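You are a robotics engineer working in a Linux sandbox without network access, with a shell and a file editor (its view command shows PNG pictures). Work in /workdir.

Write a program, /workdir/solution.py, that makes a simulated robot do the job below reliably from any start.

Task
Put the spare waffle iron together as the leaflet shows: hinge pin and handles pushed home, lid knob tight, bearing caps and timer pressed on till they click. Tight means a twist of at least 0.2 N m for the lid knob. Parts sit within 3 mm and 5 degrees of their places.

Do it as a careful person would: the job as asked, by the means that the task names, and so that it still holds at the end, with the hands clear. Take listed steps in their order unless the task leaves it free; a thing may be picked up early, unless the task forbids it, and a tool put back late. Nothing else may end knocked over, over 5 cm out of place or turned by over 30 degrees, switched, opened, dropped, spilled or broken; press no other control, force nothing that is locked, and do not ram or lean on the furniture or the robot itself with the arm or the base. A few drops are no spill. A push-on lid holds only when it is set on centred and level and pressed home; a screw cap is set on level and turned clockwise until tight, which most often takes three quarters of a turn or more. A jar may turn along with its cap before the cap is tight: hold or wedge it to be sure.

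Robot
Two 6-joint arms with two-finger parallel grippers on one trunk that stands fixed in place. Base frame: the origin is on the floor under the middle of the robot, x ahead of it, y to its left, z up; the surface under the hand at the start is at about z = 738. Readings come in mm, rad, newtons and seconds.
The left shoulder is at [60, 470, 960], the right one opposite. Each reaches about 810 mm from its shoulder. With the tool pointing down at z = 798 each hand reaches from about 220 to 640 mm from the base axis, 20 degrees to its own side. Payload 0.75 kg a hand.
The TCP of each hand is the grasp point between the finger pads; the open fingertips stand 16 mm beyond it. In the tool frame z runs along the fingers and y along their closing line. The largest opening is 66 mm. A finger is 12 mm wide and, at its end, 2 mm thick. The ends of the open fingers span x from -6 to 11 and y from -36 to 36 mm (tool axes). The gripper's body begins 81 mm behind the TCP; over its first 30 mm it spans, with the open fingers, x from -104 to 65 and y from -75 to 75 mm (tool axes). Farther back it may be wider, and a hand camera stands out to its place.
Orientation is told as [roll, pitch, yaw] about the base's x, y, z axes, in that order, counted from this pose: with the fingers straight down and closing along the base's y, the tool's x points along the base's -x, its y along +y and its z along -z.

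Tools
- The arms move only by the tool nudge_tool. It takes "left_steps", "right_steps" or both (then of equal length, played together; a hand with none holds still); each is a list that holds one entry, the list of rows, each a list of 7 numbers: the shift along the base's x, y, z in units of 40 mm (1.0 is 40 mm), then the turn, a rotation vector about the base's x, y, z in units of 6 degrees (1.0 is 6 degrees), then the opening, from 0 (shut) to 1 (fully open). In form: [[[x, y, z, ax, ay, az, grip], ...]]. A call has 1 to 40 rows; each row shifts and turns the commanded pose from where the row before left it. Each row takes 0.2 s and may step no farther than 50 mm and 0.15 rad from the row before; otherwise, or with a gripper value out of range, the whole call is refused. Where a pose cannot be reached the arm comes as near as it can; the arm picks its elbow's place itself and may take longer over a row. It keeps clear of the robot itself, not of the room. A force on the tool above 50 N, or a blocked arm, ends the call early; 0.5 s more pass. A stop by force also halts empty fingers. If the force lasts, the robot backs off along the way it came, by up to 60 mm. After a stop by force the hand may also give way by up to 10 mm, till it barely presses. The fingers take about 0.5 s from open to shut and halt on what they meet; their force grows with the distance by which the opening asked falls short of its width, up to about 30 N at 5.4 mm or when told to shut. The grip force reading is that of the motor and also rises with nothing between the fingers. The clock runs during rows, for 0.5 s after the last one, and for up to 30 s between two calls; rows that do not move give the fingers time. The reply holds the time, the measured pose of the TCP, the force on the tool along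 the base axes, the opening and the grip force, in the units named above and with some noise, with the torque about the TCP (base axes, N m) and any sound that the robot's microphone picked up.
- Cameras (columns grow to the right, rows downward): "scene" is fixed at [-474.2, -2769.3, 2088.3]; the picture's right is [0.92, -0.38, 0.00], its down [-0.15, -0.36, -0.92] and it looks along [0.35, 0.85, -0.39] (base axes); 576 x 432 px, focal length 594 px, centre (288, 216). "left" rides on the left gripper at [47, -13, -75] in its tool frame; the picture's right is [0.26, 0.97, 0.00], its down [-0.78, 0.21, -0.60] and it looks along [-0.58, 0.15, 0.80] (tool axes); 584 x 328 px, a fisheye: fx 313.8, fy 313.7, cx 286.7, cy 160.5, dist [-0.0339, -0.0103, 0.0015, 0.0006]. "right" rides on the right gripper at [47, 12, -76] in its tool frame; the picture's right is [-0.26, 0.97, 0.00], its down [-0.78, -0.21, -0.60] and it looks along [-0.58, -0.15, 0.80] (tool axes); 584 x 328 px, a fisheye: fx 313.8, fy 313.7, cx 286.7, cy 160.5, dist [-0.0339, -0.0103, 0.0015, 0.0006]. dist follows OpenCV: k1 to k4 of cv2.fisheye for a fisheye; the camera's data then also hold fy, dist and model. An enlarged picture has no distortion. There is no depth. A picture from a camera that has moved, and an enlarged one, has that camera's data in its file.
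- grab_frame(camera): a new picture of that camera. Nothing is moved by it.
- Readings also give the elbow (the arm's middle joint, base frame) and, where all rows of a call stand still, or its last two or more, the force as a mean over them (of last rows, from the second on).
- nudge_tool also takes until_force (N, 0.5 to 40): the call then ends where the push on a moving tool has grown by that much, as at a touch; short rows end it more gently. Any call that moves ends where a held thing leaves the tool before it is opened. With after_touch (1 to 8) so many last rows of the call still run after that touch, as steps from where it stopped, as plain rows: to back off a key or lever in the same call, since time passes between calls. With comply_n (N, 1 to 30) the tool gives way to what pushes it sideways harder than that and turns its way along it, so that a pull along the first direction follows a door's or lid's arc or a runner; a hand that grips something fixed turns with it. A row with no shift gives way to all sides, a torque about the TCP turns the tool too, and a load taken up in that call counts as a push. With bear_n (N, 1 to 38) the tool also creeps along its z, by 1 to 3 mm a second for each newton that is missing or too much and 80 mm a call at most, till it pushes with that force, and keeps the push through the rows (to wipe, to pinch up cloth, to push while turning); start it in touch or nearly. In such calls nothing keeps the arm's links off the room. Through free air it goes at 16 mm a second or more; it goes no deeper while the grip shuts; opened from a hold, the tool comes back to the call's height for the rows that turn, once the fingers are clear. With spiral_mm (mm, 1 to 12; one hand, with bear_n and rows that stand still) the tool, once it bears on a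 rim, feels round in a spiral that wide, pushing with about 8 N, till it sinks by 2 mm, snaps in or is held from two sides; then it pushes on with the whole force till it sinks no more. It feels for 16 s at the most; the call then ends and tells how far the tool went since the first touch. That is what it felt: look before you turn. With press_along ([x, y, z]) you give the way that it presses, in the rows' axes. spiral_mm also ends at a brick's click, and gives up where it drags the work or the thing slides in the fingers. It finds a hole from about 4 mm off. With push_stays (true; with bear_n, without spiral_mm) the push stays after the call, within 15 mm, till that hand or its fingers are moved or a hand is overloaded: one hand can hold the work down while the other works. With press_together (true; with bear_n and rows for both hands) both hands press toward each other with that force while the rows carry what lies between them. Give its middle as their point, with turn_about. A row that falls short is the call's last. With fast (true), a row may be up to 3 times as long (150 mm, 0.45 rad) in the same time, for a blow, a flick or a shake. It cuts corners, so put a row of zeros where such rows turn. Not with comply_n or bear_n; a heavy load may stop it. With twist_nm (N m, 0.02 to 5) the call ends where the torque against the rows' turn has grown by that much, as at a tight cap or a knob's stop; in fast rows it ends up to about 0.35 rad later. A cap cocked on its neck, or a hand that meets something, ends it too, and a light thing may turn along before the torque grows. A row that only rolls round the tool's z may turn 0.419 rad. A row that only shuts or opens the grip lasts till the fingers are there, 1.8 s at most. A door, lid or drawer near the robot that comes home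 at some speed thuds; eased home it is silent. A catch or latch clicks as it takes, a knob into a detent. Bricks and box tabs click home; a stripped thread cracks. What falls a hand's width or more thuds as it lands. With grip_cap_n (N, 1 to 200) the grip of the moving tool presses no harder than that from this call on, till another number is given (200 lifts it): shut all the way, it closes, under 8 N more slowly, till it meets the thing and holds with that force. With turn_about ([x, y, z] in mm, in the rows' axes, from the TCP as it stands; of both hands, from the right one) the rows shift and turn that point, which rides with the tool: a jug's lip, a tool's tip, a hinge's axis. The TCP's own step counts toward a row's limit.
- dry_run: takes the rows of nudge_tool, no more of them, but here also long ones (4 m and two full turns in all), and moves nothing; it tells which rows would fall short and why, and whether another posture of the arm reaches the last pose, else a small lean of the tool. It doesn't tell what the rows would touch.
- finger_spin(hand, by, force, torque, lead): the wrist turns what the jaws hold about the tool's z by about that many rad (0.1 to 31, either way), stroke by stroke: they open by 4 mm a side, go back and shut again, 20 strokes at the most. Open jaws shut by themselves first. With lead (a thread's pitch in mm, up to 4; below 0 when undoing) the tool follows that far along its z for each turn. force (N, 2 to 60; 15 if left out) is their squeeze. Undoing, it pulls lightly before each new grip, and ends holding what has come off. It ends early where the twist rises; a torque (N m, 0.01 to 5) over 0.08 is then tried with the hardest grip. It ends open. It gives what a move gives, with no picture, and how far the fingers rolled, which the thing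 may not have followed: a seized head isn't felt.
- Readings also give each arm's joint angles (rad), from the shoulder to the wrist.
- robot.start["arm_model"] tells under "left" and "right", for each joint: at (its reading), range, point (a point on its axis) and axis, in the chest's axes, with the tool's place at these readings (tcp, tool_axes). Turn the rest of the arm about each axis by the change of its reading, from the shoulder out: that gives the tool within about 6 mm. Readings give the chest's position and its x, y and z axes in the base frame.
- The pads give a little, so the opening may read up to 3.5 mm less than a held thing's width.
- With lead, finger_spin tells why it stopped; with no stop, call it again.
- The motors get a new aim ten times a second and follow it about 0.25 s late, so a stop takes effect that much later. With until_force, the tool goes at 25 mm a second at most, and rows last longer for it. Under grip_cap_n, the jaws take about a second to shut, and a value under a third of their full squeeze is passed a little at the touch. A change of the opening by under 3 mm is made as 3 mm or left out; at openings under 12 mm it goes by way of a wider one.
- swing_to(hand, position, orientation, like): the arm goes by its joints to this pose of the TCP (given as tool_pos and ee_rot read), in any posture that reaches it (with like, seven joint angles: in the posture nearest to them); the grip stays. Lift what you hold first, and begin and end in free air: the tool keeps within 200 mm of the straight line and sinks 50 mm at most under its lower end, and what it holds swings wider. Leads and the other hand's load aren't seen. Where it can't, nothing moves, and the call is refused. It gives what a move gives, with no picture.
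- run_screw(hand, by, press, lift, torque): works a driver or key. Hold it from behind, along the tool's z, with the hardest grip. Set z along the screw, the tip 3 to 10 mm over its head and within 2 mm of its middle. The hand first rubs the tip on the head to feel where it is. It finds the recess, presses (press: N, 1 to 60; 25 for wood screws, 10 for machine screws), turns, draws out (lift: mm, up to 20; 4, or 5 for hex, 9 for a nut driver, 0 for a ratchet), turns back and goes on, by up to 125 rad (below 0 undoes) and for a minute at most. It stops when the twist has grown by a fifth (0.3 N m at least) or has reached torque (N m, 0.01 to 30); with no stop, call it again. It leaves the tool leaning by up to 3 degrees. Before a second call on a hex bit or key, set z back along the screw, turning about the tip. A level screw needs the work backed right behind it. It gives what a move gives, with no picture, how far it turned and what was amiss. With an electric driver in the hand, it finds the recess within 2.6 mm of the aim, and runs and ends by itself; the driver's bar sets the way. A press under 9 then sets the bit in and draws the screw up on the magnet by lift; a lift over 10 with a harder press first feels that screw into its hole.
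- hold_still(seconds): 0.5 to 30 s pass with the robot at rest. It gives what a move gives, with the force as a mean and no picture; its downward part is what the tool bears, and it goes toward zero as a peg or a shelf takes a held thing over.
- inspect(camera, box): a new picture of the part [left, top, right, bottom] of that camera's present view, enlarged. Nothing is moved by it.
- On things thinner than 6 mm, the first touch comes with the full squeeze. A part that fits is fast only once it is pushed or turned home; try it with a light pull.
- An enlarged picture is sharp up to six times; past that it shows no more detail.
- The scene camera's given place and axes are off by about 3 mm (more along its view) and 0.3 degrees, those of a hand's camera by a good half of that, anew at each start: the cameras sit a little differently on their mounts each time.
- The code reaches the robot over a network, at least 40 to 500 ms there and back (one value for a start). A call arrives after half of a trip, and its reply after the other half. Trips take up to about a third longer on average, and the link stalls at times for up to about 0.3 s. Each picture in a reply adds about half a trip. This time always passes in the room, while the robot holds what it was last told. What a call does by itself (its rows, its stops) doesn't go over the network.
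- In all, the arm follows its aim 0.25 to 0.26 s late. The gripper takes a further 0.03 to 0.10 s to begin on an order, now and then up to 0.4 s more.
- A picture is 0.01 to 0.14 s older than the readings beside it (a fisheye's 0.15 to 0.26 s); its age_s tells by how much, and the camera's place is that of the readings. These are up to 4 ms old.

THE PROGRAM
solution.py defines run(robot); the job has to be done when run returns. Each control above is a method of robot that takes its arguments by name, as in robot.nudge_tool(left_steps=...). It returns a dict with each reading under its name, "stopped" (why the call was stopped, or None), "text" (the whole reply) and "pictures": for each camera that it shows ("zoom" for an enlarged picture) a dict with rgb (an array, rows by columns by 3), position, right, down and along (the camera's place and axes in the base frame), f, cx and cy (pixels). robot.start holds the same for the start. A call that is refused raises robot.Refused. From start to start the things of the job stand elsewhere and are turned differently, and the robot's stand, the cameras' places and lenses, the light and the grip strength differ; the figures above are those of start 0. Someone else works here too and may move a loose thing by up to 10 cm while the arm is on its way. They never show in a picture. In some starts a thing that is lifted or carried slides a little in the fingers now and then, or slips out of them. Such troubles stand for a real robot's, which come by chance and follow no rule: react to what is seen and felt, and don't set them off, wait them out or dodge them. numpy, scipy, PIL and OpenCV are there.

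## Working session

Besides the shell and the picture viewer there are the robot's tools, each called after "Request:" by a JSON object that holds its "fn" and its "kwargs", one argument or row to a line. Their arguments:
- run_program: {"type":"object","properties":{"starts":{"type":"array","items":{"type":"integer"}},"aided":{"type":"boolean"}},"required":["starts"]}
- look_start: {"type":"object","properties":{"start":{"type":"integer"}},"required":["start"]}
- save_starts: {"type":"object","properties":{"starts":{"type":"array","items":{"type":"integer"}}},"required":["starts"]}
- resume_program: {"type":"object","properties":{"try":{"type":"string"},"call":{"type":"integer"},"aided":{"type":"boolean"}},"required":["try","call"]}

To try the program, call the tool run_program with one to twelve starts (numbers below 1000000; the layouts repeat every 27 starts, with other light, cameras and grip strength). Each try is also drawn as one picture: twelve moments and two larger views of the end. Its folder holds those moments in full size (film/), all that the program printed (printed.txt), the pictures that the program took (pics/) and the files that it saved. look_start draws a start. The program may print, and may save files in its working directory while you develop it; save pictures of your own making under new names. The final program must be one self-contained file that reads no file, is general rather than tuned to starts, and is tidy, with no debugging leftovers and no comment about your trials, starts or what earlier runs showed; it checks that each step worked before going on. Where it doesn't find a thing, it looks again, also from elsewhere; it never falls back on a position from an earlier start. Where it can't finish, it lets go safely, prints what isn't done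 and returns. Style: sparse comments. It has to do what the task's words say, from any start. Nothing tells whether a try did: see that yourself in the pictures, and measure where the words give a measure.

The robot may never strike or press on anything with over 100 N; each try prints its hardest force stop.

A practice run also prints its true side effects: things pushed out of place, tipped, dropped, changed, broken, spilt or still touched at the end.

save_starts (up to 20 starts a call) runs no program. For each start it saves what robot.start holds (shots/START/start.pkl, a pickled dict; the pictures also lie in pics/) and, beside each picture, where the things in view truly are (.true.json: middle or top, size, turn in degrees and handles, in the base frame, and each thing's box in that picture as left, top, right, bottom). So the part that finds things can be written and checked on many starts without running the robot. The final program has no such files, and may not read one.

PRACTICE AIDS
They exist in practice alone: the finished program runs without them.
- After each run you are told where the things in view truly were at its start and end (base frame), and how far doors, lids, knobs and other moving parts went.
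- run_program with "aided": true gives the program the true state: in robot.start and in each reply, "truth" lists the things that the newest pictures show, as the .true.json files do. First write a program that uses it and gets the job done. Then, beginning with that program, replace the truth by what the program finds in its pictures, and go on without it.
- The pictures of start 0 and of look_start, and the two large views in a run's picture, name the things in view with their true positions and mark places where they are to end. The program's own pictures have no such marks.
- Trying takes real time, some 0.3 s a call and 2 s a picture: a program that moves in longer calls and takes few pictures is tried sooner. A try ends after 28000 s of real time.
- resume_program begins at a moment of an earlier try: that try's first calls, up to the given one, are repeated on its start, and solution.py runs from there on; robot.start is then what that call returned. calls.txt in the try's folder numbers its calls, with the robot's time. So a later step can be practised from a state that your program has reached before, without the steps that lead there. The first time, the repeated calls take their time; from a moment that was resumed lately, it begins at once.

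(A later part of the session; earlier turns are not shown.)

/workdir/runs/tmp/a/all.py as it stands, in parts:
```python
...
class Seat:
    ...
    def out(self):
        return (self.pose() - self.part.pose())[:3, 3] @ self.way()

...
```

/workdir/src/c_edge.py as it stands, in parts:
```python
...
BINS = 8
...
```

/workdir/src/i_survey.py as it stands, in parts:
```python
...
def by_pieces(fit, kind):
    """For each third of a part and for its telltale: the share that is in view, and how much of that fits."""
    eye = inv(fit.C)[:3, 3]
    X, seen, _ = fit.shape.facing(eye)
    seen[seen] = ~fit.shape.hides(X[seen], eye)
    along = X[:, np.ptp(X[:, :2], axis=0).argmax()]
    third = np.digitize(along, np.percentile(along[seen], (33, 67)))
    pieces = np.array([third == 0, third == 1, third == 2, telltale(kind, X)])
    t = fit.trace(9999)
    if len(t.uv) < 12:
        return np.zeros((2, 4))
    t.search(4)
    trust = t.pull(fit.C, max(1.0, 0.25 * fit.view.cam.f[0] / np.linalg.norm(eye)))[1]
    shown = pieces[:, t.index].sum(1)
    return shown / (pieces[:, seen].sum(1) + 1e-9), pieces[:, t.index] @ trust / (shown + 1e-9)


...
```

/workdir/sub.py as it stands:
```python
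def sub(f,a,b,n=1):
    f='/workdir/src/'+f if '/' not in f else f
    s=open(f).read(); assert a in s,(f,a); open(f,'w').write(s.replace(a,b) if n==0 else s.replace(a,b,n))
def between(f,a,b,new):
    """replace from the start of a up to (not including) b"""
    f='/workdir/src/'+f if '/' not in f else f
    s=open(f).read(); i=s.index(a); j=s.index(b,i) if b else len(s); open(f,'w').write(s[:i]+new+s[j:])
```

```bash
cd /workdir; cat src/c_edge.py; sed -n 60,175p src/e_belief.py
```

```text
# ---------------------------------------------------------------- edges in pictures

BINS = 8


class View:
    """A picture made ready for the search for edges."""

    def __init__(self, pic):
        self.cam = Camera(pic)
        self.rgb = self.cam.rgb
        self.size = vec(*self.rgb.shape[1::-1])
        self.img = cv2.GaussianBlur(((self.rgb.astype(np.float32) + 6) / 256) ** 0.8 * 256, (0, 0), 0.8)
        self.free = np.ones(self.rgb.shape[:2], bool)
        grey = self.img.mean(2)
        grain = np.abs(cv2.Laplacian(grey, -1))[self.rgb.max(2) < 250]
        self.floor = max(0.5, 0.9 * float(np.median(grain))) if grain.size else 0.5
        self.maps = {}

    def inside(self, uv):
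        ok = ((uv > 2) & (uv < self.size - 3)).all(-1)
        at = np.where(ok[..., None], uv + 0.5, 0).astype(int)
        return ok & self.free[at[..., 1], at[..., 0]]

    def edge_maps(self, spread):
        """For each direction, how near a sharp edge of that direction lies, less the clutter there."""
        if not self.maps:
            soft = cv2.GaussianBlur(self.img, (0, 0), 0.7)
            gx, gy = cv2.Sobel(soft, -1, 1, 0) / 8, cv2.Sobel(soft, -1, 0, 1) / 8
            xx, yy, xy = (gx * gx).sum(2), (gy * gy).sum(2), (gx * gy).sum(2)
            angle = 0.5 * np.arctan2(2 * xy, xx - yy)
            g = np.sqrt(xx + yy)
            v, u = np.indices(g.shape, np.float32)
            du, dv = np.cos(angle), np.sin(angle)
            beside = {k: cv2.remap(g, u + k * du, v + k * dv, cv2.INTER_LINEAR) for k in (-4, -1, 1, 4)}
            sharp = g - 0.5 * (beside[-4] + beside[4])
            ridge = (g >= beside[-1]) & (g > beside[1]) & (sharp > self.floor) & (sharp > 0.3 * g) & self.free
            self.ridges = [ridge & (np.abs(wrap(angle - k * np.pi / BINS, np.pi)) < 0.3) for k in range(BINS)]
        if spread not in self.maps:
            near = []
            for ridge in self.ridges:
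                ridge = ridge.astype(np.float32)
                lines = (ridge > 0) & (cv2.boxFilter(ridge, -1, (7, 7), normalize=False) > 3.5)
                d = cv2.distanceTransform((~lines).astype(np.uint8), cv2.DIST_L2, 3)
                near.append(np.exp(-0.5 * (np.minimum(d, 99) / spread) ** 2))
            near = np.array(near)
            self.maps[spread] = (near - 0.6 * np.roll(near, BINS // 2, 0)) * self.free
        return self.maps[spread]

    def profiles(self, uv, normal, reach):
        """Offsets and strengths of the sharp edges across each sample."""
        k = np.arange(-reach - 5, reach + 6, dtype=np.float32)
        along = np.stack([normal[:, 1], -normal[:, 0]], 1)
        line = uv[:, None] + k[None, :, None] * normal[:, None]
        cut = 0
        for d in (-2.2, -0.75, 0.75, 2.2):
            m = (line + d * along[:, None]).astype(np.float32)
            cut = cut + cv2.remap(self.img, m[..., 0], m[..., 1], cv2.INTER_LINEAR,
                                  borderMode=cv2.BORDER_REPLICATE) / 4
        g = np.linalg.norm(cut[:, 2:] - cut[:, :-2], axis=2) / 2
        low, mid, high = g[:, 3:-5], g[:, 4:-4], g[:, 5:-3]
        sharp = mid - 0.5 * (np.minimum(g[:, :-8], g[:, 1:-7]) + np.minimum(g[:, 8:], g[:, 7:-1]))
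        peak = (mid >= high) & (mid > low) & (sharp > self.floor) & (sharp > 0.3 * mid) & self.inside(line[:, 5:-5])
        offset = k[5:-5] + 0.5 * (low - high) / np.minimum(low - 2 * mid + high, -1e-6)
        return offset, np.where(peak, np.minimum(sharp / (6 * self.floor), 1.0), 0.0)


class Trace:
    """The edge samples of one shape that a view shows; C is the shape's pose in the camera."""

    def __init__(self, view, shape, C, others=(), most=400):
        self.view = view
        eye = inv(C)[:3, 3]
        X, seen, outline = shape.facing(eye)
        P = apply(C, X)
        seen &= (P[:, 2] > 15) & view.inside(view.cam.pixels(P))
        index = np.flatnonzero(seen)
        index = index[~shape.hides(X[index], eye)]
        for other, O in others:
            back = inv(O)
            index = index[~other.hides(apply(back, P[index]), back[:3, 3], 0.3)]
        if len(index) > most:
            index = index[np.linspace(0, len(index) - 1, most).astype(int)]
        uv = view.cam.pixels(P[index])
        t = view.cam.pixels(apply(C, X[index] + 0.1 * shape.D[index])) - uv
        length = np.linalg.norm(t, axis=1) + 1e-9
        self.index, self.X, self.uv, self.outline = index, X[index], uv, outline[index]
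        self.normal = np.stack([-t[:, 1], t[:, 0]], 1) / length[:, None]
        self.weight = shape.weight[index] * np.minimum(length * 10 * shape.step / 4, 1.0)
        self.bin = np.round(np.arctan2(self.normal[:, 1], self.normal[:, 0]) / np.pi * BINS).astype(int) % BINS

    def search(self, reach):
        self.offset, self.strength = self.view.profiles(self.uv, self.normal, reach)

    def moved(self, C):
        return ((self.view.cam.pixels(apply(C, self.X)) - self.uv) * self.normal).sum(1)

    def slopes(self, C):
        """Change of each sample's offset with a shift and a turn of the shape in its own axes."""
        P = apply(C, self.X)
        uv = self.view.cam.pixels(P)
        g = np.stack([((self.view.cam.pixels(P + 0.01 * e) - uv) * self.normal).sum(1) for e in np.eye(3)], 1)
        g = 100 * g @ C[:3, :3]
        return np.hstack([g, np.cross(self.X, g)])

    def pull(self, C, blur):
        """Distance of each sample to the edge that it most likely belongs to, and the trust in that."""
        d = self.offset - self.moved(C)[:, None]
        w = self.strength * np.exp(-0.5 * (d / blur) ** 2)
        total = w.sum(1)
        return (w * d).sum(1) / (total + 1e-9), total / (total + 0.12)

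    def slopes(self):
        if self.parent is None:
            G = np.zeros((6, len(self.belief.P)))
        else:
            G = adjoint(inv(self.local)) @ self.parent.slopes()
        G[:, self.at] += np.eye(6)
        return G

    def shift(self, dx):
        self.local = self.local @ screw(dx)

    def put(self, parent, local, cov):
        self.parent, self.local = parent, local
        self.belief.fade(self.at, 0.0, cov)

    def loosen(self, cov):
        self.belief.fade(self.at, 1.0, cov)


class Fit:
    """The pose C of a shape in a view, from its edges and a prior (C0, S)."""

    def __init__(self, view, shape, C0, S, others=(), start=None):
        self.view, self.shape, self.C0, self.S, self.others = view, shape, C0, S, others
        self.C = C0 if start is None else start
        self.H = np.zeros((6, 6))
        self.match = self.shown = self.strain = 0.0

    def trace(self, most=400):
        return Trace(self.view, self.shape, self.C, self.others, most)

    def guesses(self, dice, count=3):
        """The likeliest poses, by trying many from the prior on the edge maps."""
        t = self.trace(140)
        if len(t.uv) < 12:
            return []
        root = np.linalg.cholesky(self.S)
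        P, cam = apply(self.C, t.X), self.view.cam
        flow = np.array([cam.pixels(apply(self.C @ screw(0.01 * e), t.X)) - cam.pixels(P) for e in root.T]) * 100
        reach = np.sqrt(np.mean(((flow * t.normal).sum(2) ** 2).sum(0)))
        if reach < 1.5:
            return [self.C]
        t.weight /= t.weight.sum()

        def scores(z, blur):
            uv = t.uv.astype(np.float32) + np.tensordot(z.astype(np.float32), flow.astype(np.float32), 1) + 0.5
            u, v = (np.clip(uv[..., k], 0, self.view.size[k] - 1).astype(int) for k in (0, 1))
            return self.view.edge_maps(blur)[t.bin, v, u] @ t.weight - 0.004 * (z * z).sum(1)

        blur = 2 if reach < 5 else 4 if reach < 18 else 7
        z = dice.randn(int(np.clip(60 * reach ** 1.7, 600, 16000)), 6) * 1.3
        z[0] = 0
        score, found = scores(z, blur), []
        across = (flow * t.normal).sum(2)
        metric = (across * t.weight) @ across.T
        jog = np.linalg.cholesky(np.linalg.inv(np.eye(6) + metric / blur ** 2))
        for _ in range(count):
            best = z[score.argmax()]
            score[(((z - best) @ metric) * (z - best)).sum(1) < (1.2 * blur) ** 2] = -9
            for size, fine in ((1.0, blur), (0.6, min(blur, 4)), (0.4, 2), (0.2, 2)):
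                near = best + np.vstack([np.zeros(6), dice.randn(300, 6) @ jog.T * size])
                best = near[scores(near, fine).argmax()]
            found.append(self.C @ screw(root @ best))
        return found

    def refine(self):
        stiff = np.linalg.inv(self.S)
        for reach, blurs in ((8, (2.5, 2.0, 1.6, 1.3)), (4, (1.2, 1.0, 1.0))):
            t = self.trace()
            if len(t.uv) < 12:
                self.match = self.shown = 0.0
                return self
            t.search(reach)
            scale = self.view.cam.f[0] / np.linalg.norm(apply(self.C, t.X), axis=1)
            for blur in blurs:
                d, trust = t.pull(self.C, blur)
                w = trust * t.weight
                w *= min(0.3, 24 / (w.sum() + 1e-9)) / (0.45 ** 2 + (0.22 * scale) ** 2)
                J = t.slopes(self.C)
                self.H = (J.T * w) @ J
                off = unscrew(inv(self.C0) @ self.C)
                self.C = self.C @ screw(np.linalg.solve(self.H + stiff, (J.T * w) @ d - stiff @ off))
        weight = t.weight * np.where(t.outline, 1.0, 0.5)
        self.shown = t.weight.sum()
        self.match = t.pull(self.C, np.maximum(1.0, 0.25 * scale)[:, None])[1] @ weight / weight.sum()
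        self.soften(t.X, np.median(scale), stiff)
        return self

    def soften(self, X, scale, stiff):
        """Allows for the errors that all edges of one view share, and for more if the fit is strained."""
        middle = X.mean(0)
        sight = middle - inv(self.C)[:3, 3]
        radius = max(np.sqrt(((X - middle) ** 2).sum(1).mean()), 5.0)
        error = np.hypot(0.15, 0.25 / scale)
        N = np.diag(np.r_[np.full(3, error), np.full(3, error / radius + 0.03 * DEG)] ** 2)
        N[:3, :3] += np.outer(sight, sight) * (1.3 * error / radius) ** 2
        N = adjoint(pose(middle)) @ N @ adjoint(pose(middle)).T
        H = self.H + 0.01 * stiff
        seen = np.linalg.solve(H, (H + stiff) @ unscrew(inv(self.C0) @ self.C))
        N = N + np.linalg.inv(H)
        self.strain = seen @ np.linalg.solve(N + self.S, seen)
        self.H = np.linalg.inv(N * max(1.0, self.strain / 7))
        self.taken = self.C0 @ screw(np.linalg.solve(self.H + stiff, self.H @ seen))

    def worth(self):
        return self.match - 0.004 * self.strain

    def best(self, dice, count=3):
        fits = [Fit(self.view, self.shape, self.C0, self.S, self.others, C).refine()
                for C in self.guesses(dice, count)]
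        return max(fits, key=Fit.worth, default=self)
```

```bash
cd /workdir; sed -n 1,137p src/dev_log.py | cut -c1-220 | grep -n "def \|class " | head -50; grep -n "grab_frame\|inspect" runs/064_start79/calls.txt | sed -n 12,16p; python - <<'EOF'
import glob
fs=sorted(glob.glob('/workdir/runs/064_start79/pics/*right.png')); print([f[-13:-10] for f in fs][:40])
EOF
```

```text
6:def say(*a):
10:def true_parts(reply):
12:def show(T):
14:class Spy:
15:    def __init__(self, robot):
17:    def __getattr__(self, name):
18:        def call(**kw):
32:class Logged:
34:    def picture(self, arm, *a, **k):
40:    def flush(self):
48:    def record(self, view, part, fit, good):
57:    def noted(self, view, trials):
64:    def report2(self, view, part, near, far):
66:    def noted_end(self, view, part, k, pixels, shown):
68:    def advanced(self, arm, goal, way, force):
70:    def take(self, arm, part, grip):
76:    def send(self, plans, **how):
83:def save_state(w, name):
86:    class P(pickle.Pickler):
87:        def persistent_id(self, o):
94:def load_state(cls, robot, blob, n):
96:    class U(pickle.Unpickler):
97:        def persistent_load(self, p):
101:def truth_init(w):
113:def finish(w):
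116:def _report(self, seat):
124:def _troubled(self, t):
128:class Full(Logged, Job):
129:    def look_at(self, arm, at, d):
132:    def lose(self, part):
134:    def steps(self):
29:29 63.6 s grab_frame
32:32 72.2 s grab_frame
33:33 79.4 s inspect
34:34 80.1 s inspect
35:35 80.9 s inspect
['000', '013', '016', '019', '021', '041', '051', '054', '057', '063', '069', '075', '078', '082', '104', '115', '121', '128', '137', '146', '153', '165', '173', '252', '263', '273', '281', '288', '301', '311', '321', '379', '390', '400', '406', '413', '425', '435', '445', '453']
```

```bash
cd /workdir; rm -f tmp/a.png; python - <<'EOF'
import cv2,numpy as np
d='/workdir/runs/064_start79/pics/'
ims=[cv2.resize(cv2.imread(d+n+'_right.png'),None,fx=1.6,fy=1.6,interpolation=cv2.INTER_CUBIC) for n in ('041','104')]
cv2.imwrite('/workdir/tmp/a.png',np.vstack(ims))
EOF
```

```text
(no output)
```

View /workdir/tmp/a.png

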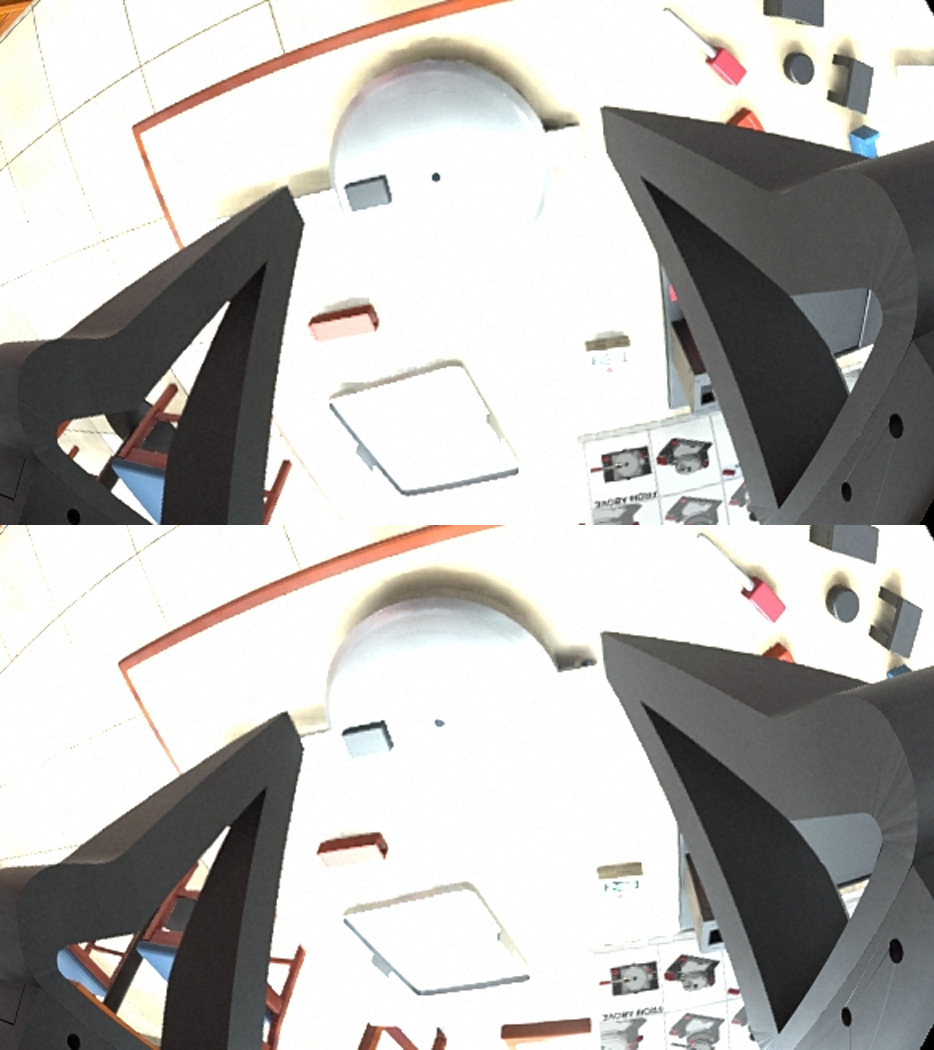

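```bash
cd /workdir; python - <<'EOF'
import glob,cv2,numpy as np,re,os
seen={}
for d in sorted(glob.glob('runs/0*_start*')):
    s=int(d.split('start')[-1].split('_')[0])
    for hand in ('right','left'):
        fs=sorted(glob.glob(d+f'/pics/*_{hand}.png'))[1:9]
        if len(fs)>=6:
            seen[s,hand]=(np.mean([(cv2.blur(cv2.imread(f),(3,3)).min(2)>248).mean() for f in fs]),os.path.basename(d))
v=sorted(seen.items(),key=lambda k:-k[1][0])
print(len(v)); print([(k[1][0],r[1],round(float(r[0]),2)) for k,r in v[:24]])
im=cv2.imread('runs/064_start79/pics/041_right.png'); p=im[150:190,260:340].reshape(-1,3); print(p.mean(0),p.min(0),p.std(0))
EOF
grep -n "def measure\b" -A26 src/h_world.py; grep -n "def search" -A22 src/h_world.py; grep -n "def tint" -A22 src/*.py | cut -d- -f3-
```

```text
170
[('r', '064_start79', 0.32), ('r', '064_start83', 0.12), ('r', '044_start10', 0.11), ('l', '052_start44', 0.08), ('r', '054_start49', 0.08), ('r', '049_start23', 0.07), ('r', '052_start45', 0.06), ('r', '060_start22', 0.06), ('r', '046_start14', 0.05), ('r', '052_start44', 0.05), ('r', '052_start47', 0.05), ('r', '064_start70', 0.05), ('l', '055_start67', 0.05), ('r', '064_start77', 0.05), ('l', '046_start15', 0.04), ('l', '064_start79', 0.04), ('r', '049_start33', 0.04), ('l', '054_start49', 0.04), ('r', '046_start15', 0.04), ('r', '052_start43', 0.04), ('r', '052_start52', 0.04), ('r', '060_start66', 0.04), ('l', '058_start68', 0.04), ('r', '049_start20', 0.04)]
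[254.399375  254.3890625 254.3984375] [250 248 249] [0.91337266 0.94515495 0.91292664]
305:    def measure(self, view, part, least=0.41):
306-        """Fits a part to a view and takes that in; None if the view does not show enough of it."""
307-        fit = self.expect(view, part)
308-        if fit.trace().weight.sum() < 14:
309-            return None
310-        fit = fit.best(self.belief.dice)
311-        good = bool(fit.shown > 12 and fit.match - 0.006 * fit.strain > least and fit.strain < 35)
312-        if good:
313-            self.belief.take(view.arm.eye, part, fit)
314-        self.record(view, part, fit, good)
315-        return good
316-
317-    def record(self, view, part, fit, good):
318-        pass
319-
320-    def search(self, view, parts, loosen, leeways=(3, 8)):
321-        """Measures parts; if none of them fits, again with the leeway that loosen gives."""
322-        results = [self.measure(view, p) for p in parts]
323-        if any(results) or all(r is None for r in results):
324-            return any(results)
325-        kept = self.belief.P.copy()
326-        for much in leeways:
327-            loosen(much)
328-            if any([self.measure(view, p, 0.46 + 0.004 * much) for p in parts]):
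329-                return True
330-        self.belief.P = kept
331-        return False
320:    def search(self, view, parts, loosen, leeways=(3, 8)):
321-        """Measures parts; if none of them fits, again with the leeway that loosen gives."""
322-        results = [self.measure(view, p) for p in parts]
323-        if any(results) or all(r is None for r in results):
324-            return any(results)
325-        kept = self.belief.P.copy()
326-        for much in leeways:
327-            loosen(much)
328-            if any([self.measure(view, p, 0.46 + 0.004 * much) for p in parts]):
329-                return True
330-        self.belief.P = kept
331-        return False
332-
333-    def unsettle(self, much=1.0):
334-        """A touch may have shifted the work, and its parts within their play."""
335-        play = {FRAME: spread(1, 1, 0.02, 0.01, 0.01, 0.4) * much ** 2, HOUSING: spread(0.5, 0.1, 0.1, 0.2, 0.03, 0.03),
336-                LID: seen_from(pose((-116, 0, 10)), spread(0.3, 0.3, 0.1, 0.1, 0.05, 0.5))}
337-        for part in self.parts:
338-            if part.fitted:
339-                part.loosen(play.get(part.kind, spread(0.2, 0.2, 0.1, 0.2, 0.2, 0.3)))
340-
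341-    def measure_work(self, view, but=None, leeways=(3, 8)):
342-        """Measures what is built so far, beginning with the parts that show most."""
src/g_find.py:54:def tint(view, kind, C):
    """How well the colours in a view agree with a part at C."""
    P = some(kind.skin, 1500)
    uv = view.cam.pixels(apply(C, P))
    shown = view.inside(uv) & ~kind.shape.hides(P, inv(C)[:3, 3], -1.5)
    height = apply(view.arm.eye.pose() @ C, P)[:, 2]
    shown &= (paint(kind, P) != PLAIN) | (height > height.max() - 4)
    colour, (u, v) = paint(kind, P)[shown], uv[shown].round().astype(int).T
    agree = [min(1.0, colours(view)[c, v, u][colour == c].mean() * (3 if c == GREEN else 1))
             for c in np.unique(colour) if c >= 0 and (colour == c).sum() > 3]
    return np.mean(agree) if agree else 1.0


class Stencil:
    """What a part that rests in a given way shows from above: rows of x, y, level, direction or colour, weight."""

    def __init__(self, kind, rest):
        s, above = kind.shape, apply(inv(rest), (0, 0, 5000))
        X, seen, outline = s.facing(above)
        P, D = apply(rest, X), s.D @ rest[:3, :3].T
        keep = seen & (np.abs(D[:, 2]) < 0.3) & ~s.hides(X, above)
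        keep &= (np.maximum(s.A @ rest[2, :3], s.B @ rest[2, :3]) > 0.5) & (P[:, 2] > 3)
        level = lambda z: np.round(z / 6) * 6
```

```bash
cd /workdir; grep -n "####\|TROUBLE" runs/064_start77/out.txt | cut -c1-110 | tail -12; grep -n "def fit_pin" -B2 -A75 src/m_job.py | cut -d- -f2- | cut -c1-125; grep JUDGE runs/064_start77/out.txt | cut -c1-100
```

```text
936:#### attempt done=6 handle c890 t1476 cpu165
1039:#### attempt done=7 eared grid c955 t1560 cpu174
1110:#### attempt done=8 bossed grid c1036 t1706 cpu205
1218:#### attempt done=9 lid c1104 t1822 cpu214
1351:#### attempt done=10 hinge pin c1164 t1922 cpu234
1520:#### attempt done=11 lid knob c1270 t2079 cpu246
1622:#### attempt done=12 timer c1361 t2275 cpu256
1700:#### attempt done=13 handle c1419 t2366 cpu262
1828:#### attempt done=14 frame c1489 t2455 cpu268
1844:#### attempt done=14 frame c1492 t2460 cpu269
1858:#### attempt done=14 frame c1495 t2463 cpu270
1891:#### attempt done=14 frame c1516 t2497 cpu272
        self.insist(seat, 2.0, 4.0, 3)

199:    def fit_pin(self, seat):
        self.plug_in(seat, [self.right], [g for g in every_grip(PIN) if g.T[1, 0] < 0])
        self.push_home(seat, vec(0, -45, 10))

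    def pin_roll(self, seat):
        """The pin rolls freely in its bore; measures how far its square head is from level."""
        pin = seat.part
        self.look_over(self.right, pin)
        self.unsettle()
        view = self.picture(self.right, pin.centre(), PIN.field)
        self.measure_work(view, pin)

        def try_roll(angle):
            pin.put(seat.base, seat.local @ pose(10 * EZ, ry(angle)) @ pose(-10 * EZ), PIN_PLAY)
            return self.expect(view, pin).best(self.belief.dice).worth()

        try_roll(max(np.arange(-40, 41, 10) * DEG, key=try_roll))
        self.review(seat)
        return wrap(rotvec((inv(seat.pose()) @ pin.pose())[:3, :3])[1], np.pi / 2)

    def level_pin(self, seat):
        """Two fingertips lay the head level; a head that stands on edge is first stroked down at one side."""
        for k in range(7):
            roll = self.pin_roll(seat)
            if abs(roll) > (2.5 + 0.15 * k) * DEG:
                seat.part.put(seat.base, seat.local, spread(0.3, 0.3, 0.3, 0.3, 0.3, 0.3))
                self.press([self.right], seat, presses_on((0, -31, 20), EX, 6) if abs(roll) < 25 * DEG
                           else presses_on((np.sign(roll) * 3.8, -34, 6), EX, 30), 2.0)
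            elif seat.out() > 1.3 + 0.1 * k:
                self.poke(self.right, seat, vec(0, -45, 10))
            else:
                return
        raise Trouble("the hinge pin does not lie home and level")

    def roll(self, arm, q, start, end, step=0.14, **how):
        """Turns the wrist alone; the other joints stay at q."""
        angles = np.linspace(start, end, int(abs(end - start) / step) + 2)[1:]
        return self.send({arm: arm.rows([np.r_[q[:5], a] for a in angles]) + arm.still(2)}, **how)

    def stroke(self, arm, seat, sense):
        """Grips the knob and turns it once as far as the wrist goes; True if it has become tight."""
        self.set_grip(arm, 44)
        self.roll(arm, arm.q, arm.q[5], -sense * ROLL)
        axis = lambda: apply(seat.pose(), (0, 0, 14)) + seat.aside()
        self.settle(arm, lambda: pose(axis() + PAD[2] * EZ, rz(yaw_of(arm.pose() @ pose(R=DOWN))) @ DOWN), 0.7, 3)
        q = arm.q
        self.set_grip(arm, 0)
        if arm.width < 22:
            raise Trouble("the fingers missed the lid knob")
        if self.roll(arm, q, q[5], sense * ROLL, **({"twist_nm": 0.25} if sense > 0 else {})):
            return False
        twists = [0.0]
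        for aim in np.arange(arm.q[5], min(arm.q[5] + 0.8, ROLL + 0.35), 3 * DEG):
            self.roll(arm, q, aim, aim + 3 * DEG, 0.03)
            twists.append(abs(self.reply[arm.hand + "_moment"][2]))
            if min(twists[-2:]) > TIGHT:
                break
        self.roll(arm, q, arm.q[5], arm.q[5])
        return np.mean(twists[-3:]) > TIGHT_AT_LEAST

    def turn_knob(self, seat, senses):
        """Makes strokes till the knob is tight; False if they run out first."""
        arm, knob, tight = self.right, seat.part, False
        _, grip = self.handiest([arm], knob, spin_grips())
        self.reach_for(arm, knob, grip)
        self.watch(self.left, knob.centre())
        for sense in senses:
            tight = self.stroke(arm, seat, sense)
            self.unsettle(0.5)
            knob.loosen(spread(0.5, 0.5, 1.5, 1, 1, 0.1))
            for view in self.pictures([self.left], knob.centre(), 200):
                self.measure_work(view)
            self.report(seat)
            if tight:
                break
        self.draw_back(arm, 46)
JUDGE drip pan       [ 0.99 -0.1   0.2 ] yaw 0.0 height 32.0 tilt 0
JUDGE bearing block  [ 0.25  0.66 -0.  ] yaw 0.0 height 40.0 tilt 0
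JUDGE bearing block  [0.25 0.66 0.  ] yaw 0.0 height 40.0 tilt 0
JUDGE housing        [-0.8 -0.2  0. ] yaw 0.0 height 49.0 tilt 0
JUDGE bearing cap    [-0.25 -0.66  0.  ] yaw 0.0 height 36.0 tilt 0
JUDGE bearing cap    [ 0.25  0.66 -0.  ] yaw 0.0 height 36.0 tilt 0
JUDGE handle         [-0.9  -1.01 -1.  ] yaw 0.0 height 20.0 tilt 0
JUDGE eared grid     [-1.1  -0.89  0.  ] yaw 0.0 height 25.0 tilt 0
JUDGE bossed grid    [-1.99  0.21  0.  ] yaw 0.0 height 57.0 tilt 0
JUDGE lid            [-1.1   0.59 -1.  ] yaw 0.0 height 46.0 tilt 0
JUDGE hinge pin      [-1.29 -0.97 -2.  ] yaw 68.0 height 22.0 tilt 90
JUDGE lid knob       [-1.99  0.21 -1.  ] yaw 0.0 height 21.0 tilt 0
JUDGE timer          [-1.43  0.11 -1.  ] yaw 0.0 height 20.0 tilt 1
JUDGE handle         [-0.8  -0.02 -1.  ] yaw 0.0 height 20.0 tilt 0
```

```bash
cd /workdir; awk 'NR>=1351' runs/064_start77/out.txt | grep "####\|hinge pin" | cut -c1-150 | awk 'NR%2==0 || /####/' | tail -32
```

```text
#### attempt done=10 hinge pin c1164 t1922 cpu234
== take hinge pin right c1164 r 465 tilt 0 slant 0
      wide v1174 r hinge pin     near 0.78 n117 far 0.79 n118 gain 0.02 d(0.1 -0.2 -0.0 | -0.5 -0.3 -0.1)
      wide v1179 r hinge pin     near 0.75 n140 far 0.75 n142 gain 0.01 d(-0.2 0.2 1.6 | 2.9 -0.2 0.2)
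    v1180 l hinge pin     ok  m0.74 n113 s28.9 d(0.8 1.5 0.7 | 2.7 -0.1 -0.9) err [4.64 2.52 3.47] -0.6
    v1183 r hinge pin     ok  m0.71 n141 s 1.8 d(-0.1 -0.5 -0.2 | -0.9 -0.2 0.2) err [3.99 2.12 3.28] -0.6
      wide v1195 r hinge pin     near 0.72 n143 far 0.70 n146 gain -0.02 d(-0.3 0.4 1.8 | 3.5 0.1 0.3)
    v1196 l hinge pin     BAD m0.64 n150 s45.0 d(0.2 1.2 0.7 | 3.3 0.0 -0.7) err [3.83 2.13 3.88] -0.1
    v1246 r hinge pin     ok  m0.82 n 87 s 5.1 d(0.1 -0.9 -2.7 | -4.8 -0.8 0.4) err [2.91 3.23 0.76] -0.5
   REPORT c1247 hinge pin vs seat (0.6 -33.6 -1.3 | -3.7 -0.5 -0.6) truth [331.0, -35.0, 882.0] z[872.0, 893.0] yaw -84.0 tilt 1
    v1253 r hinge pin     ok  m0.80 n 68 s 2.9 d(-0.3 0.3 1.7 | 3.3 -0.7 0.5) err [4.92 2.76 4.35] 0.1
   REPORT c1254 hinge pin vs seat (-0.7 -12.9 1.4 | 2.9 -0.5 0.7) truth [351.0, -32.0, 882.0] z[872.0, 893.0] yaw -84.0 tilt 1
    v1263 r hinge pin     ok  m0.84 n 50 s 1.6 d(-0.1 0.3 1.4 | 2.5 0.3 0.3) err [4.59 3.55 3.55] 1.4
   REPORT c1264 hinge pin vs seat (-1.6 -0.2 1.5 | 3.0 0.8 1.3) truth [364.0, -31.0, 882.0] z[872.0, 893.0] yaw -85.0 tilt 2
    v1270 l hinge pin     ok  m0.55 n125 s20.8 d(-0.5 0.9 -2.7 | 0.7 2.7 -0.1) err [4.81 3.36 3.31] -1.0
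#### attempt done=11 lid knob c1270 t2079 cpu246
#### attempt done=12 timer c1361 t2275 cpu256
#### attempt done=13 handle c1419 t2366 cpu262
    v1488 r hinge pin     BAD m0.79 n  8 s11.1 d(0.9 -0.4 -1.3 | 1.7 -0.3 1.1) err [5.09 3.35 3.63] -4.0
#### attempt done=14 frame c1489 t2455 cpu268
#### attempt done=14 frame c1492 t2460 cpu269
#### attempt done=14 frame c1495 t2463 cpu270
    v1516 r hinge pin     BAD m0.84 n 11 s 6.1 d(0.9 -0.3 -1.1 | 1.2 0.1 1.0) err [5.81 2.79 3.48] -4.0
#### attempt done=14 frame c1516 t2497 cpu272
    v1519 r hinge pin     ok  m0.72 n124 s 3.6 d(1.7 -0.6 0.5 | -1.6 -7.2 1.5) err [5.06 1.63 3.98] -1.9
    v1521 r hinge pin     ok  m0.78 n 79 s13.8 d(-1.3 -0.6 0.5 | -0.1 -0.6 -0.3) err [5.25 3.89 3.67] -3.3
   REPORT c1536 hinge pin vs seat (0.1 -1.3 0.0 | -1.7 -0.2 0.8) truth [362.0, -31.0, 882.0] z[871.0, 893.0] yaw -16.0 tilt 90
```

```bash
cd /workdir; awk 'NR>=1891' runs/064_start77/out.txt | grep "####\|hinge pin" | cut -c1-150 | head -14; sed -n '/def do_step/,$p' src/m_job.py
```

```text
#### attempt done=14 frame c1516 t2497 cpu272
    v1519 r hinge pin     ok  m0.72 n124 s 3.6 d(1.7 -0.6 0.5 | -1.6 -7.2 1.5) err [5.06 1.63 3.98] -1.9
   REPORT c1519 hinge pin vs seat (1.4 -0.3 0.0 | -1.2 -7.1 1.1) truth [362.0, -31.0, 882.0] z[870.0, 894.0] yaw -81.0 tilt 80
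    v1521 r hinge pin     ok  m0.78 n 79 s13.8 d(-1.3 -0.6 0.5 | -0.1 -0.6 -0.3) err [5.25 3.89 3.67] -3.3
    v1536 r hinge pin     ok  m0.76 n122 s 2.9 d(0.1 -1.7 0.4 | -2.0 -0.2 1.0) err [4.37 2.83 2.86] -67.2
   REPORT c1536 hinge pin vs seat (0.1 -1.3 0.0 | -1.7 -0.2 0.8) truth [362.0, -31.0, 882.0] z[871.0, 893.0] yaw -16.0 tilt 90
JUDGE hinge pin      [-1.29 -0.97 -2.  ] yaw 68.0 height 22.0 tilt 90
    def do_step(self, step, seat):
        if seat.part is None or not seat.part.fitted:
            hand = min(SIDE, key=lambda hand: outreach(hand, seat.pose()))
            loose = [p for p in self.of_kind(seat.kind) if not p.fitted]
            seat.part = min(loose, key=lambda p: outreach(hand, p.pose()))
        part = seat.part
        if self.tries and part.kind in (PAN, BOSSED, LID) and part.parent is self.table:
            self.clear_spot(self.way_in(part))
        if self.tries in (2, 4) and part.kind in LARGE and part.parent is self.table and min(
                outreach(hand, part.pose()) for hand in SIDE) > 700:
            self.draw_nearer(part)
        if self.tries in (2, 4) and part.kind in SMALL and part.parent is self.table:
            self.find_anew(part)
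        try:
            step(seat)
        except Trouble:
            arm, off = part.parent, (part.pose() - seat.pose())[:3, 3]
            at_seat = np.linalg.norm(off[:2]) < (25 if seat.local_way[2] else seat.depth - 10) and off[2] < 90
            if arm in self.arms and not arm.has_hold() and at_seat:
                self.release(arm, seat)
            raise

    def recheck(self, step, seat):
        """Does a step again if its part has worked loose since."""
        if seat.part.fitted:
            self.look_over(min(self.arms, key=lambda arm: outreach(arm.hand, seat.pose())), seat.part)
            seat.part.loosen(spread(*0.3 + 1.5 * np.abs(seat.local_way), 1, 1, 1))
            self.review(seat)
        if not (seat.part.fitted and seat.holds(1.3, 3, 4)):
            self.do_step(step, seat)

    def recheck_pin(self, seat):
        if not seat.part.fitted:
            self.do_step(self.fit_pin, seat)
        self.level_pin(seat)

    def assemble(self, steps):
        self.frame.fitted = True
        for step, seat in steps:
            self.attempt(lambda: self.do_step(step, seat), 6)
            self.done += 1

    def check_over(self, steps):
        for step, seat in steps:
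            if seat.kind is HANDLE or self.pops and seat.kind in (CAP, TIMER):
                self.attempt(lambda: self.recheck(step, seat), 3)
        last = {seat.kind: seat for _, seat in steps}
        self.attempt(lambda: self.centre_lid(last[LID], last[HANDLE].part), 3)
        self.attempt(lambda: self.recheck_pin(last[PIN]), 2)

    def work(self):
        for arm in self.arms:
            self.rest(arm)
        for arm in self.arms[::-1]:
            self.calibrate_mount(arm)
            self.get_bearings(arm)
            self.rest(arm)
        self.survey()
        self.plan_table()
        self.attempt(self.prepare, 8)
        steps = self.steps()
        self.assemble(steps)
        self.check_over(steps)

    def stand_back(self):
        for action in (self.free_hands, self.free_hands, lambda: self.rest(self.left), lambda: self.rest(self.right)):
            try:
                action()
            except Exception as trouble:
                print(f"While clearing the hands: {trouble}.")


def run(robot):
    job = Job(robot)
    try:
        job.work()
        print("The waffle iron is assembled.")
    except Exception as trouble:
        print(f"Stopped: {trouble}. Not done: {', '.join(k.name for k in ORDER[job.done:]) or 'the last check'}.")
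    finally:
        job.stand_back()
```

```bash
cd /workdir; cat > tmp/p.py <<'EOF'
from sub import *
sub('c_edge.py','''        self.maps = {}

    def inside''','''        self.glare = cv2.erode(self.rgb.min(2), np.ones((5, 5))) > 243
        self.maps = {}

    def inside''')
sub('c_edge.py','''        self.bin = np.round(np.arctan2(self.normal[:, 1], self.normal[:, 0]) / np.pi * BINS).astype(int) % BINS
''','''        self.bin = np.round(np.arctan2(self.normal[:, 1], self.normal[:, 0]) / np.pi * BINS).astype(int) % BINS

    def telling(self):
        """An edge that is missing tells little where the picture is burnt out."""
        u, v = self.uv.round().astype(int).T
        return np.where(self.view.glare[v, u], 0.25, 1.0)
''')
sub('e_belief.py','weight = t.weight * np.where(t.outline, 1.0, 0.5)\n','weight = t.weight * np.where(t.outline, 1.0, 0.5) * t.telling()\n')
sub('i_survey.py','''    shown = pieces[:, t.index].sum(1)
    return shown / (pieces[:, seen].sum(1) + 1e-9), pieces[:, t.index] @ trust / (shown + 1e-9)''','''    shown = pieces[:, t.index]
    return shown.sum(1) / (pieces[:, seen].sum(1) + 1e-9), shown @ (trust * t.telling()) / (shown @ t.telling() + 1e-9)''')
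EOF
PYTHONPATH=. python tmp/p.py; sed -n 1,53p src/g_find.py; sed -n 76,153p src/g_find.py; sed -n 14,82p src/dev_log.py | cut -c1-200
```

```text
# ---------------------------------------------------------------- finding parts on the table

RED, BLUE, DARK, GREEN, PLAIN = range(5)
UPRIGHT = np.eye(4)


def resting(kind, R):
    """The pose of a part that lies on the table, turned by R."""
    P = kind.skin @ R.T
    return pose((*-P[:, :2].mean(0), -P[:, 2].min()), R)


def toppled(kind):
    """The ways in which a small part can lie other than upright, so far as they look different."""
    ways = {BLOCK: (ry, rx), CAP: (ry, rx), HANDLE: (rx,), PIN: (rx,), KNOB: (rx,), TIMER: (rx, ry)}.get(kind, ())
    turns = [about(k * np.pi / 2) for about in ways for k in (BOTH if kind is TIMER else (1,))]
    return [resting(kind, R) for R in turns + [rx(np.pi)] * (kind in (BLOCK, CAP, KNOB, TIMER))]


def colours(view):
    """How much each pixel is red, blue, dark, green, or none of these."""
    if not hasattr(view, "colours"):
        rgb = cv2.GaussianBlur(view.rgb.astype(np.float32), (0, 0), 1.0)
        light = rgb.mean(2)
        r, g, b = np.moveaxis(rgb + 8, 2, 0)
        bright = np.percentile(light[view.free], 85) if view.free.any() else 200
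        red, blue, green = (np.clip(v, 0, 1) for v in (
            ((r - g) / r - 0.25) / 0.12, ((b - r) / b - 0.25) / 0.15, ((g - r) / g - 0.12) / 0.1 * (g > b)))
        vivid = np.maximum(red, blue)
        dark = np.clip((0.68 - light / bright) / 0.15, 0, 1) * (1 - vivid)
        view.colours = np.array([red, blue, dark, green, (1 - vivid) * (1 - dark)], np.float32)
    return view.colours


def paint(kind, P):
    """The colour of points on a part, or -1 where it tells nothing."""
    x, y, z = P.T
    if kind is FRAME:
        return np.where((abs(x - 140) < 20) & (abs(y + 72) < 18), RED, DARK)
    if kind is PIN:
        return np.where(y < -17, RED, -1)
    if kind is TIMER:
        top = np.where((abs(x) < 16) & (abs(y - 6.5) < 6), GREEN, np.where(np.hypot(x, y + 9.4) < 3.5, RED, -1))
        return np.where(z > 18, np.where((abs(x) > 8) & (y < -4), PLAIN, top), PLAIN)
    return np.full(len(P), {BLOCK: BLUE, HANDLE: RED, CAP: DARK, KNOB: DARK, EARED: DARK, BOSSED: DARK}.get(kind, -1))


def some(rows, most):
    return rows[np.random.RandomState(0).permutation(len(rows))[:most]]


        level = lambda z: np.round(z / 6) * 6
        edges = np.c_[P[:, :2], level(P[:, 2]), np.arctan2(D[:, 1], D[:, 0]), 1.0 + outline]
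        self.edges = some(edges[keep], 110)
        self.edges[:, 4] /= self.edges[:, 4].sum()
        P, colour = apply(rest, kind.skin), paint(kind, kind.skin)
        keep = (colour >= 0) & ~s.hides(kind.skin, above, -0.8)
        groups = [some(np.c_[P[:, :2], level(P[:, 2]), colour][keep & (colour == c)], 16) for c in set(colour[keep])]
        self.spots = np.vstack([np.zeros((0, 5))] + [np.c_[g, np.full(len(g), 0.6 / len(g) / len(groups))]
                                                     for g in groups])
        self.reach = np.linalg.norm(self.edges[:, :2], axis=1).max()


class Sweep:
    """Slides a stencil over a view that is laid out on the table, within a rectangle of it."""

    def __init__(self, view, C, stencil, low, high, free):
        self.view, self.C, self.stencil, self.free = view, C, stencil, free
        self.cell = np.clip(stencil.reach / 28, 1.5, 4.0)
        self.pad = int(stencil.reach / self.cell) + 6
        self.count = np.maximum(((high - low) / self.cell).astype(int), 1)
        self.origin = low - self.pad * self.cell
        self.grid = np.moveaxis(np.indices(self.count + 2 * self.pad), 0, -1) * self.cell + self.origin
        scale = view.cam.f[0] / np.linalg.norm(apply(C, (*(low + high) / 2, 0)))
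        self.blur = 2 if scale * self.cell < 2.8 else 4 if scale * self.cell < 5.5 else 7
        self.levels, self.layers = {}, {}

    def layer(self, z, direction=None, colour=None):
        if z not in self.levels:
            P = apply(self.C, np.dstack([self.grid, np.full(self.grid.shape[:2], z)]))
            uv = self.view.cam.pixels(P)
            ok = self.view.inside(uv) & (P[..., 2] > 30)
            u, v = np.moveaxis(np.where(ok[..., None], uv + 0.5, 0).astype(int), -1, 0)
            self.levels[z] = u, v, (ok & self.free[v, u]).astype(np.float32), np.gradient(uv, axis=(0, 1))
        u, v, ok, (along_x, along_y) = self.levels[z]
        key = z, direction, colour
        if key not in self.layers:
            if colour is None:
                t = along_x * np.cos(direction * np.pi / 16) + along_y * np.sin(direction * np.pi / 16)
                k = np.round(np.arctan2(t[..., 0], -t[..., 1]) / np.pi * BINS).astype(int) % BINS
                self.layers[key] = self.view.edge_maps(self.blur)[k, v, u] * ok
            else:
                self.layers[key] = (colours(self.view)[colour, v, u] - 0.5) * ok
        return self.layers[key], ok

    def scores(self, yaw, first, count):
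        total, shown = np.zeros((2, *count), np.float32)
        R = rz(yaw)[:2, :2] / self.cell
        for rows in (self.stencil.edges, self.stencil.spots):
            places = np.round(rows[:, :2] @ R.T).astype(int) + self.pad + first
            for (i, j), (z, what, weight) in zip(places.tolist(), rows[:, 2:].tolist()):
                if rows is self.stencil.edges:
                    layer, ok = self.layer(z, direction=round((what + yaw) / np.pi * 16) % 16)
                    shown += weight * ok[i:i + count[0], j:j + count[1]]
                else:
                    layer, ok = self.layer(z, colour=int(what))
                total += weight * layer[i:i + count[0], j:j + count[1]]
        return total / np.maximum(shown, 0.75) - (shown < 0.45)

    def places(self, turns, most):
        """The likeliest places, each as its score and a few poses."""
        step = self.cell / self.stencil.reach
        yaws = np.arange(0, 2 * np.pi / turns, max(2 * step, 6 * DEG)) if turns else np.zeros(1)
        stack = np.array([self.scores(yaw, 0, self.count) for yaw in yaws])
        best, found = stack.max(0), []
        while len(found) < most and best.max() > 0.12:
            at = np.array(np.unravel_index(best.argmax(), best.shape))
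            by_yaw, poses = stack[(slice(None), *(slice(max(a - 2, 0), a + 3) for a in at))].max((1, 2)), []
            for _ in range(2 if turns else 1):
                coarse = yaws[by_yaw.argmax()]
                by_yaw[np.abs(wrap(yaws - coarse, 2 * np.pi / max(turns, 1))) < 0.5] = -9
                fine = coarse + (np.arange(-3, 4) * 1.5 * DEG if turns else np.zeros(1))
                near = np.array([self.scores(yaw, at - 3, (7, 7)) for yaw in fine])
                k, i, j = np.unravel_index(near.argmax(), near.shape)
                poses.append((near.max(), flat(*self.grid[tuple(at + self.pad - 3 + (i, j))], 0, fine[k])))
            top = max(score for score, _ in poses)
            found.append((top, [T for score, T in poses if score > 0.7 * top]))
            best[np.linalg.norm(np.moveaxis(np.indices(best.shape), 0, -1) - at, axis=2) * self.cell < 28] = -9
        return found
class Spy:
    def __init__(self, robot):
        self.robot, self.start, self.Refused, self.n, self.truth, self.pic = robot, robot.start, robot.Refused, 0, true_parts(robot.start), None
    def __getattr__(self, name):
        def call(**kw):
            r = getattr(self.robot, name)(**kw); self.n += 1
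            if r.get('truth'):
                new = true_parts(r)
                for k in {k for k, _, _ in new}:
                    mine, old = [t for t in new if t[0] is k], [t for t in self.truth if t[0] is k]
                    for t in mine:
                        if old: old.pop(int(np.argmin([gap(o[1], t[1])[0] for o in old])))
                    self.truth = [t for t in self.truth if t[0] is not k] + mine + old
            if r.get('pictures'): self.pic = list(r['pictures'].values())[0]
            extra = {k: v for k, v in r.items() if not k.startswith(("left_", "right_", "chest", "stopped in")) and k not in ("text", "pictures", "truth", "time", "head pan, tilt") and v is not None a
            if extra: say('   !! call', self.n, name, str(extra)[:420])
            return r
        return call
class Logged:
    views = None
    def picture(self, arm, *a, **k):
        view = super().picture(arm, *a, **k)
        self.flush(); self.cur = (self.robot.n, view, [])
        if self.views is not None:
            self.views.append(dict(n=self.robot.n, hand=arm.hand, pic=self.robot.pic, reply={k: v for k, v in self.reply.items() if k not in ('pictures', 'truth')}, eye=arm.eye.pose(), truth=[(k.name,
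        return view
    def flush(self):
        if getattr(self, 'cur', None):
            n, view, marks = self.cur
            im = (255 * (view.rgb / 255.) ** 0.75).astype(np.uint8); im[~view.free] = im[~view.free] // 2 + np.uint8([0, 0, 60])
            for uv, good in marks:
                for u in uv: cv2.circle(im, tuple(np.round(u * 8).astype(int)), 4, (0, 255, 0) if good else (255, 0, 255), -1, cv2.LINE_AA, 3)
            cv2.putText(im, '%d %s' % (n, view.arm.hand), (3, 14), 0, 0.5, (255, 255, 0))
            cv2.imwrite('v%04d.jpg' % n, im[..., ::-1], [cv2.IMWRITE_JPEG_QUALITY, 90]); self.cur = None
    def record(self, view, part, fit, good):
        if getattr(self, 'cur', None) and self.cur[1] is view: self.cur[2].append((fit.trace().uv, good))
        name = part.kind.name if hasattr(part, 'kind') else 'fingers'
        err = ''
        ts = [T for k, T, t in self.robot.truth if hasattr(part, 'kind') and k is part.kind]
        if ts:
            P = part.pose(); T = min(ts, key=lambda T: np.linalg.norm(T[:3, 3] - P[:3, 3]))
            err = 'err %s %.1f' % (P[:3, 3] - T[:3, 3], wrap(yaw_of(P) - yaw_of(T), 2 * np.pi / part.kind.turns if part.kind.turns else 1e-9) / DEG)
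        say('    v%d %s %-13s %s m%.2f n%3d s%4.1f d%s %s' % (self.robot.n, view.arm.hand[0], name, 'ok ' if good else 'BAD', fit.match, fit.shown, fit.strain, show(inv(fit.C0) @ fit.C), err))
    def noted(self, view, trials):
        for t in sorted(trials, key=lambda t: -t.rank)[:4]:
            fit, kind = t.fit, t.kind
            if t.rank > 0.3:
                P = view.arm.eye.pose() @ fit.C
                k, B, _ = min(self.robot.truth, key=lambda t: np.linalg.norm(t[1][:2, 3] - P[:2, 3]), default=(kind, P, 0))
                say('      try v%d %-13s r%.2f %s m%.2f n%3d s%4.1f tint %.2f sh%s f%s at %s  true %s %.0f mm %.0f deg' % (self.robot.n, kind.name, t.rank, 'GOOD' if t.good else 'no  ', fit.match, fit
    def report2(self, view, part, near, far):
        say('      wide v%d %s %-13s near %.2f n%d far %.2f n%d gain %.2f d%s' % (self.robot.n, view.arm.hand[0], part.kind.name, near.worth(), near.shown, far.worth(), far.shown, far.worth() - near.w
    def noted_end(self, view, part, k, pixels, shown):
        say('      end v%d k%d px %.0f shown %.2f sense %.2f' % (self.robot.n, k, pixels, shown, part.sense))
    def advanced(self, arm, goal, way, force):
        say('      adv c%d %s F%.1f left %.1f off %s w%.1f f%s dq%s' % (self.robot.n, arm.hand[0], force, (goal()[:3, 3] - arm.pose()[:3, 3]) @ way, show(pose(arm.pose()[:3, 3] - goal()[:3, 3], arm.po
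    def take(self, arm, part, grip):
        T = part.pose() @ grip.T
        say('== take', part.kind.name, arm.hand, 'c%d r %.0f tilt %.0f slant %.0f' % (self.robot.n, np.linalg.norm((T[:3, 3] - shoulder(arm.hand))[:2]), np.arccos(-T[2, 2] * .99999) / DEG, grip.slant 
        super().take(arm, part, grip)
        say('   held w%.1f' % arm.width, show(inv(pose(PAD)) @ part.local @ grip.shut @ pose(PAD)))
    moves = None
    def send(self, plans, **how):
        r = super().send(plans, **how)
        if self.moves is not None:
            for arm in plans:
                self.moves.append(dict(n=self.robot.n, hand=arm.hand, q=arm.q.copy(), aim=arm.aim.copy(), side=arm.side.copy(), load=arm.load(arm.q), free=arm.touching is None and r, bias=arm.bias.cop
        return r
```

Request:
{"fn": "save_starts", "kwargs": {
  "starts": [1000,1001,1002,1003,1004,1005,1006,1007,1008,1009,1010,1011,1012,1013,1014,1015,1016,1017,1018,1019]
}}

```text
shots/1000: start.pkl, pics/000_scene.true.json, pics/000_right.true.json, pics/000_left.true.json
shots/1001: start.pkl, pics/000_scene.true.json, pics/000_right.true.json, pics/000_left.true.json
shots/1002: start.pkl, pics/000_scene.true.json, pics/000_right.true.json, pics/000_left.true.json
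shots/1003: start.pkl, pics/000_scene.true.json, pics/000_right.true.json, pics/000_left.true.json
shots/1004: start.pkl, pics/000_scene.true.json, pics/000_right.true.json, pics/000_left.true.json
shots/1005: start.pkl, pics/000_scene.true.json, pics/000_right.true.json, pics/000_left.true.json
shots/1006: start.pkl, pics/000_scene.true.json, pics/000_right.true.json, pics/000_left.true.json
shots/1007: start.pkl, pics/000_scene.true.json, pics/000_right.true.json, pics/000_left.true.json
shots/1008: start.pkl, pics/000_scene.true.json, pics/000_right.true.json, pics/000_left.true.json
shots/1009: start.pkl, pics/000_scene.true.json, pics/000_right.true.json, pics/000_left.true.json
shots/1010: start.pkl, pics/000_scene.true.json, pics/000_right.true.json, pics/000_left.true.json
shots/1011: start.pkl, pics/000_scene.true.json, pics/000_right.true.json, pics/000_left.true.json
shots/1012: start.pkl, pics/000_scene.true.json, pics/000_right.true.json, pics/000_left.true.json
shots/1013: start.pkl, pics/000_scene.true.json, pics/000_right.true.json, pics/000_left.true.json
shots/1014: start.pkl, pics/000_scene.true.json, pics/000_right.true.json, pics/000_left.true.json
shots/1015: start.pkl, pics/000_scene.true.json, pics/000_right.true.json, pics/000_left.true.json
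shots/1016: start.pkl, pics/000_scene.true.json, pics/000_right.true.json, pics/000_left.true.json
shots/1017: start.pkl, pics/000_scene.true.json, pics/000_right.true.json, pics/000_left.true.json
shots/1018: start.pkl, pics/000_scene.true.json, pics/000_right.true.json, pics/000_left.true.json
shots/1019: start.pkl, pics/000_scene.true.json, pics/000_right.true.json, pics/000_left.true.json
```

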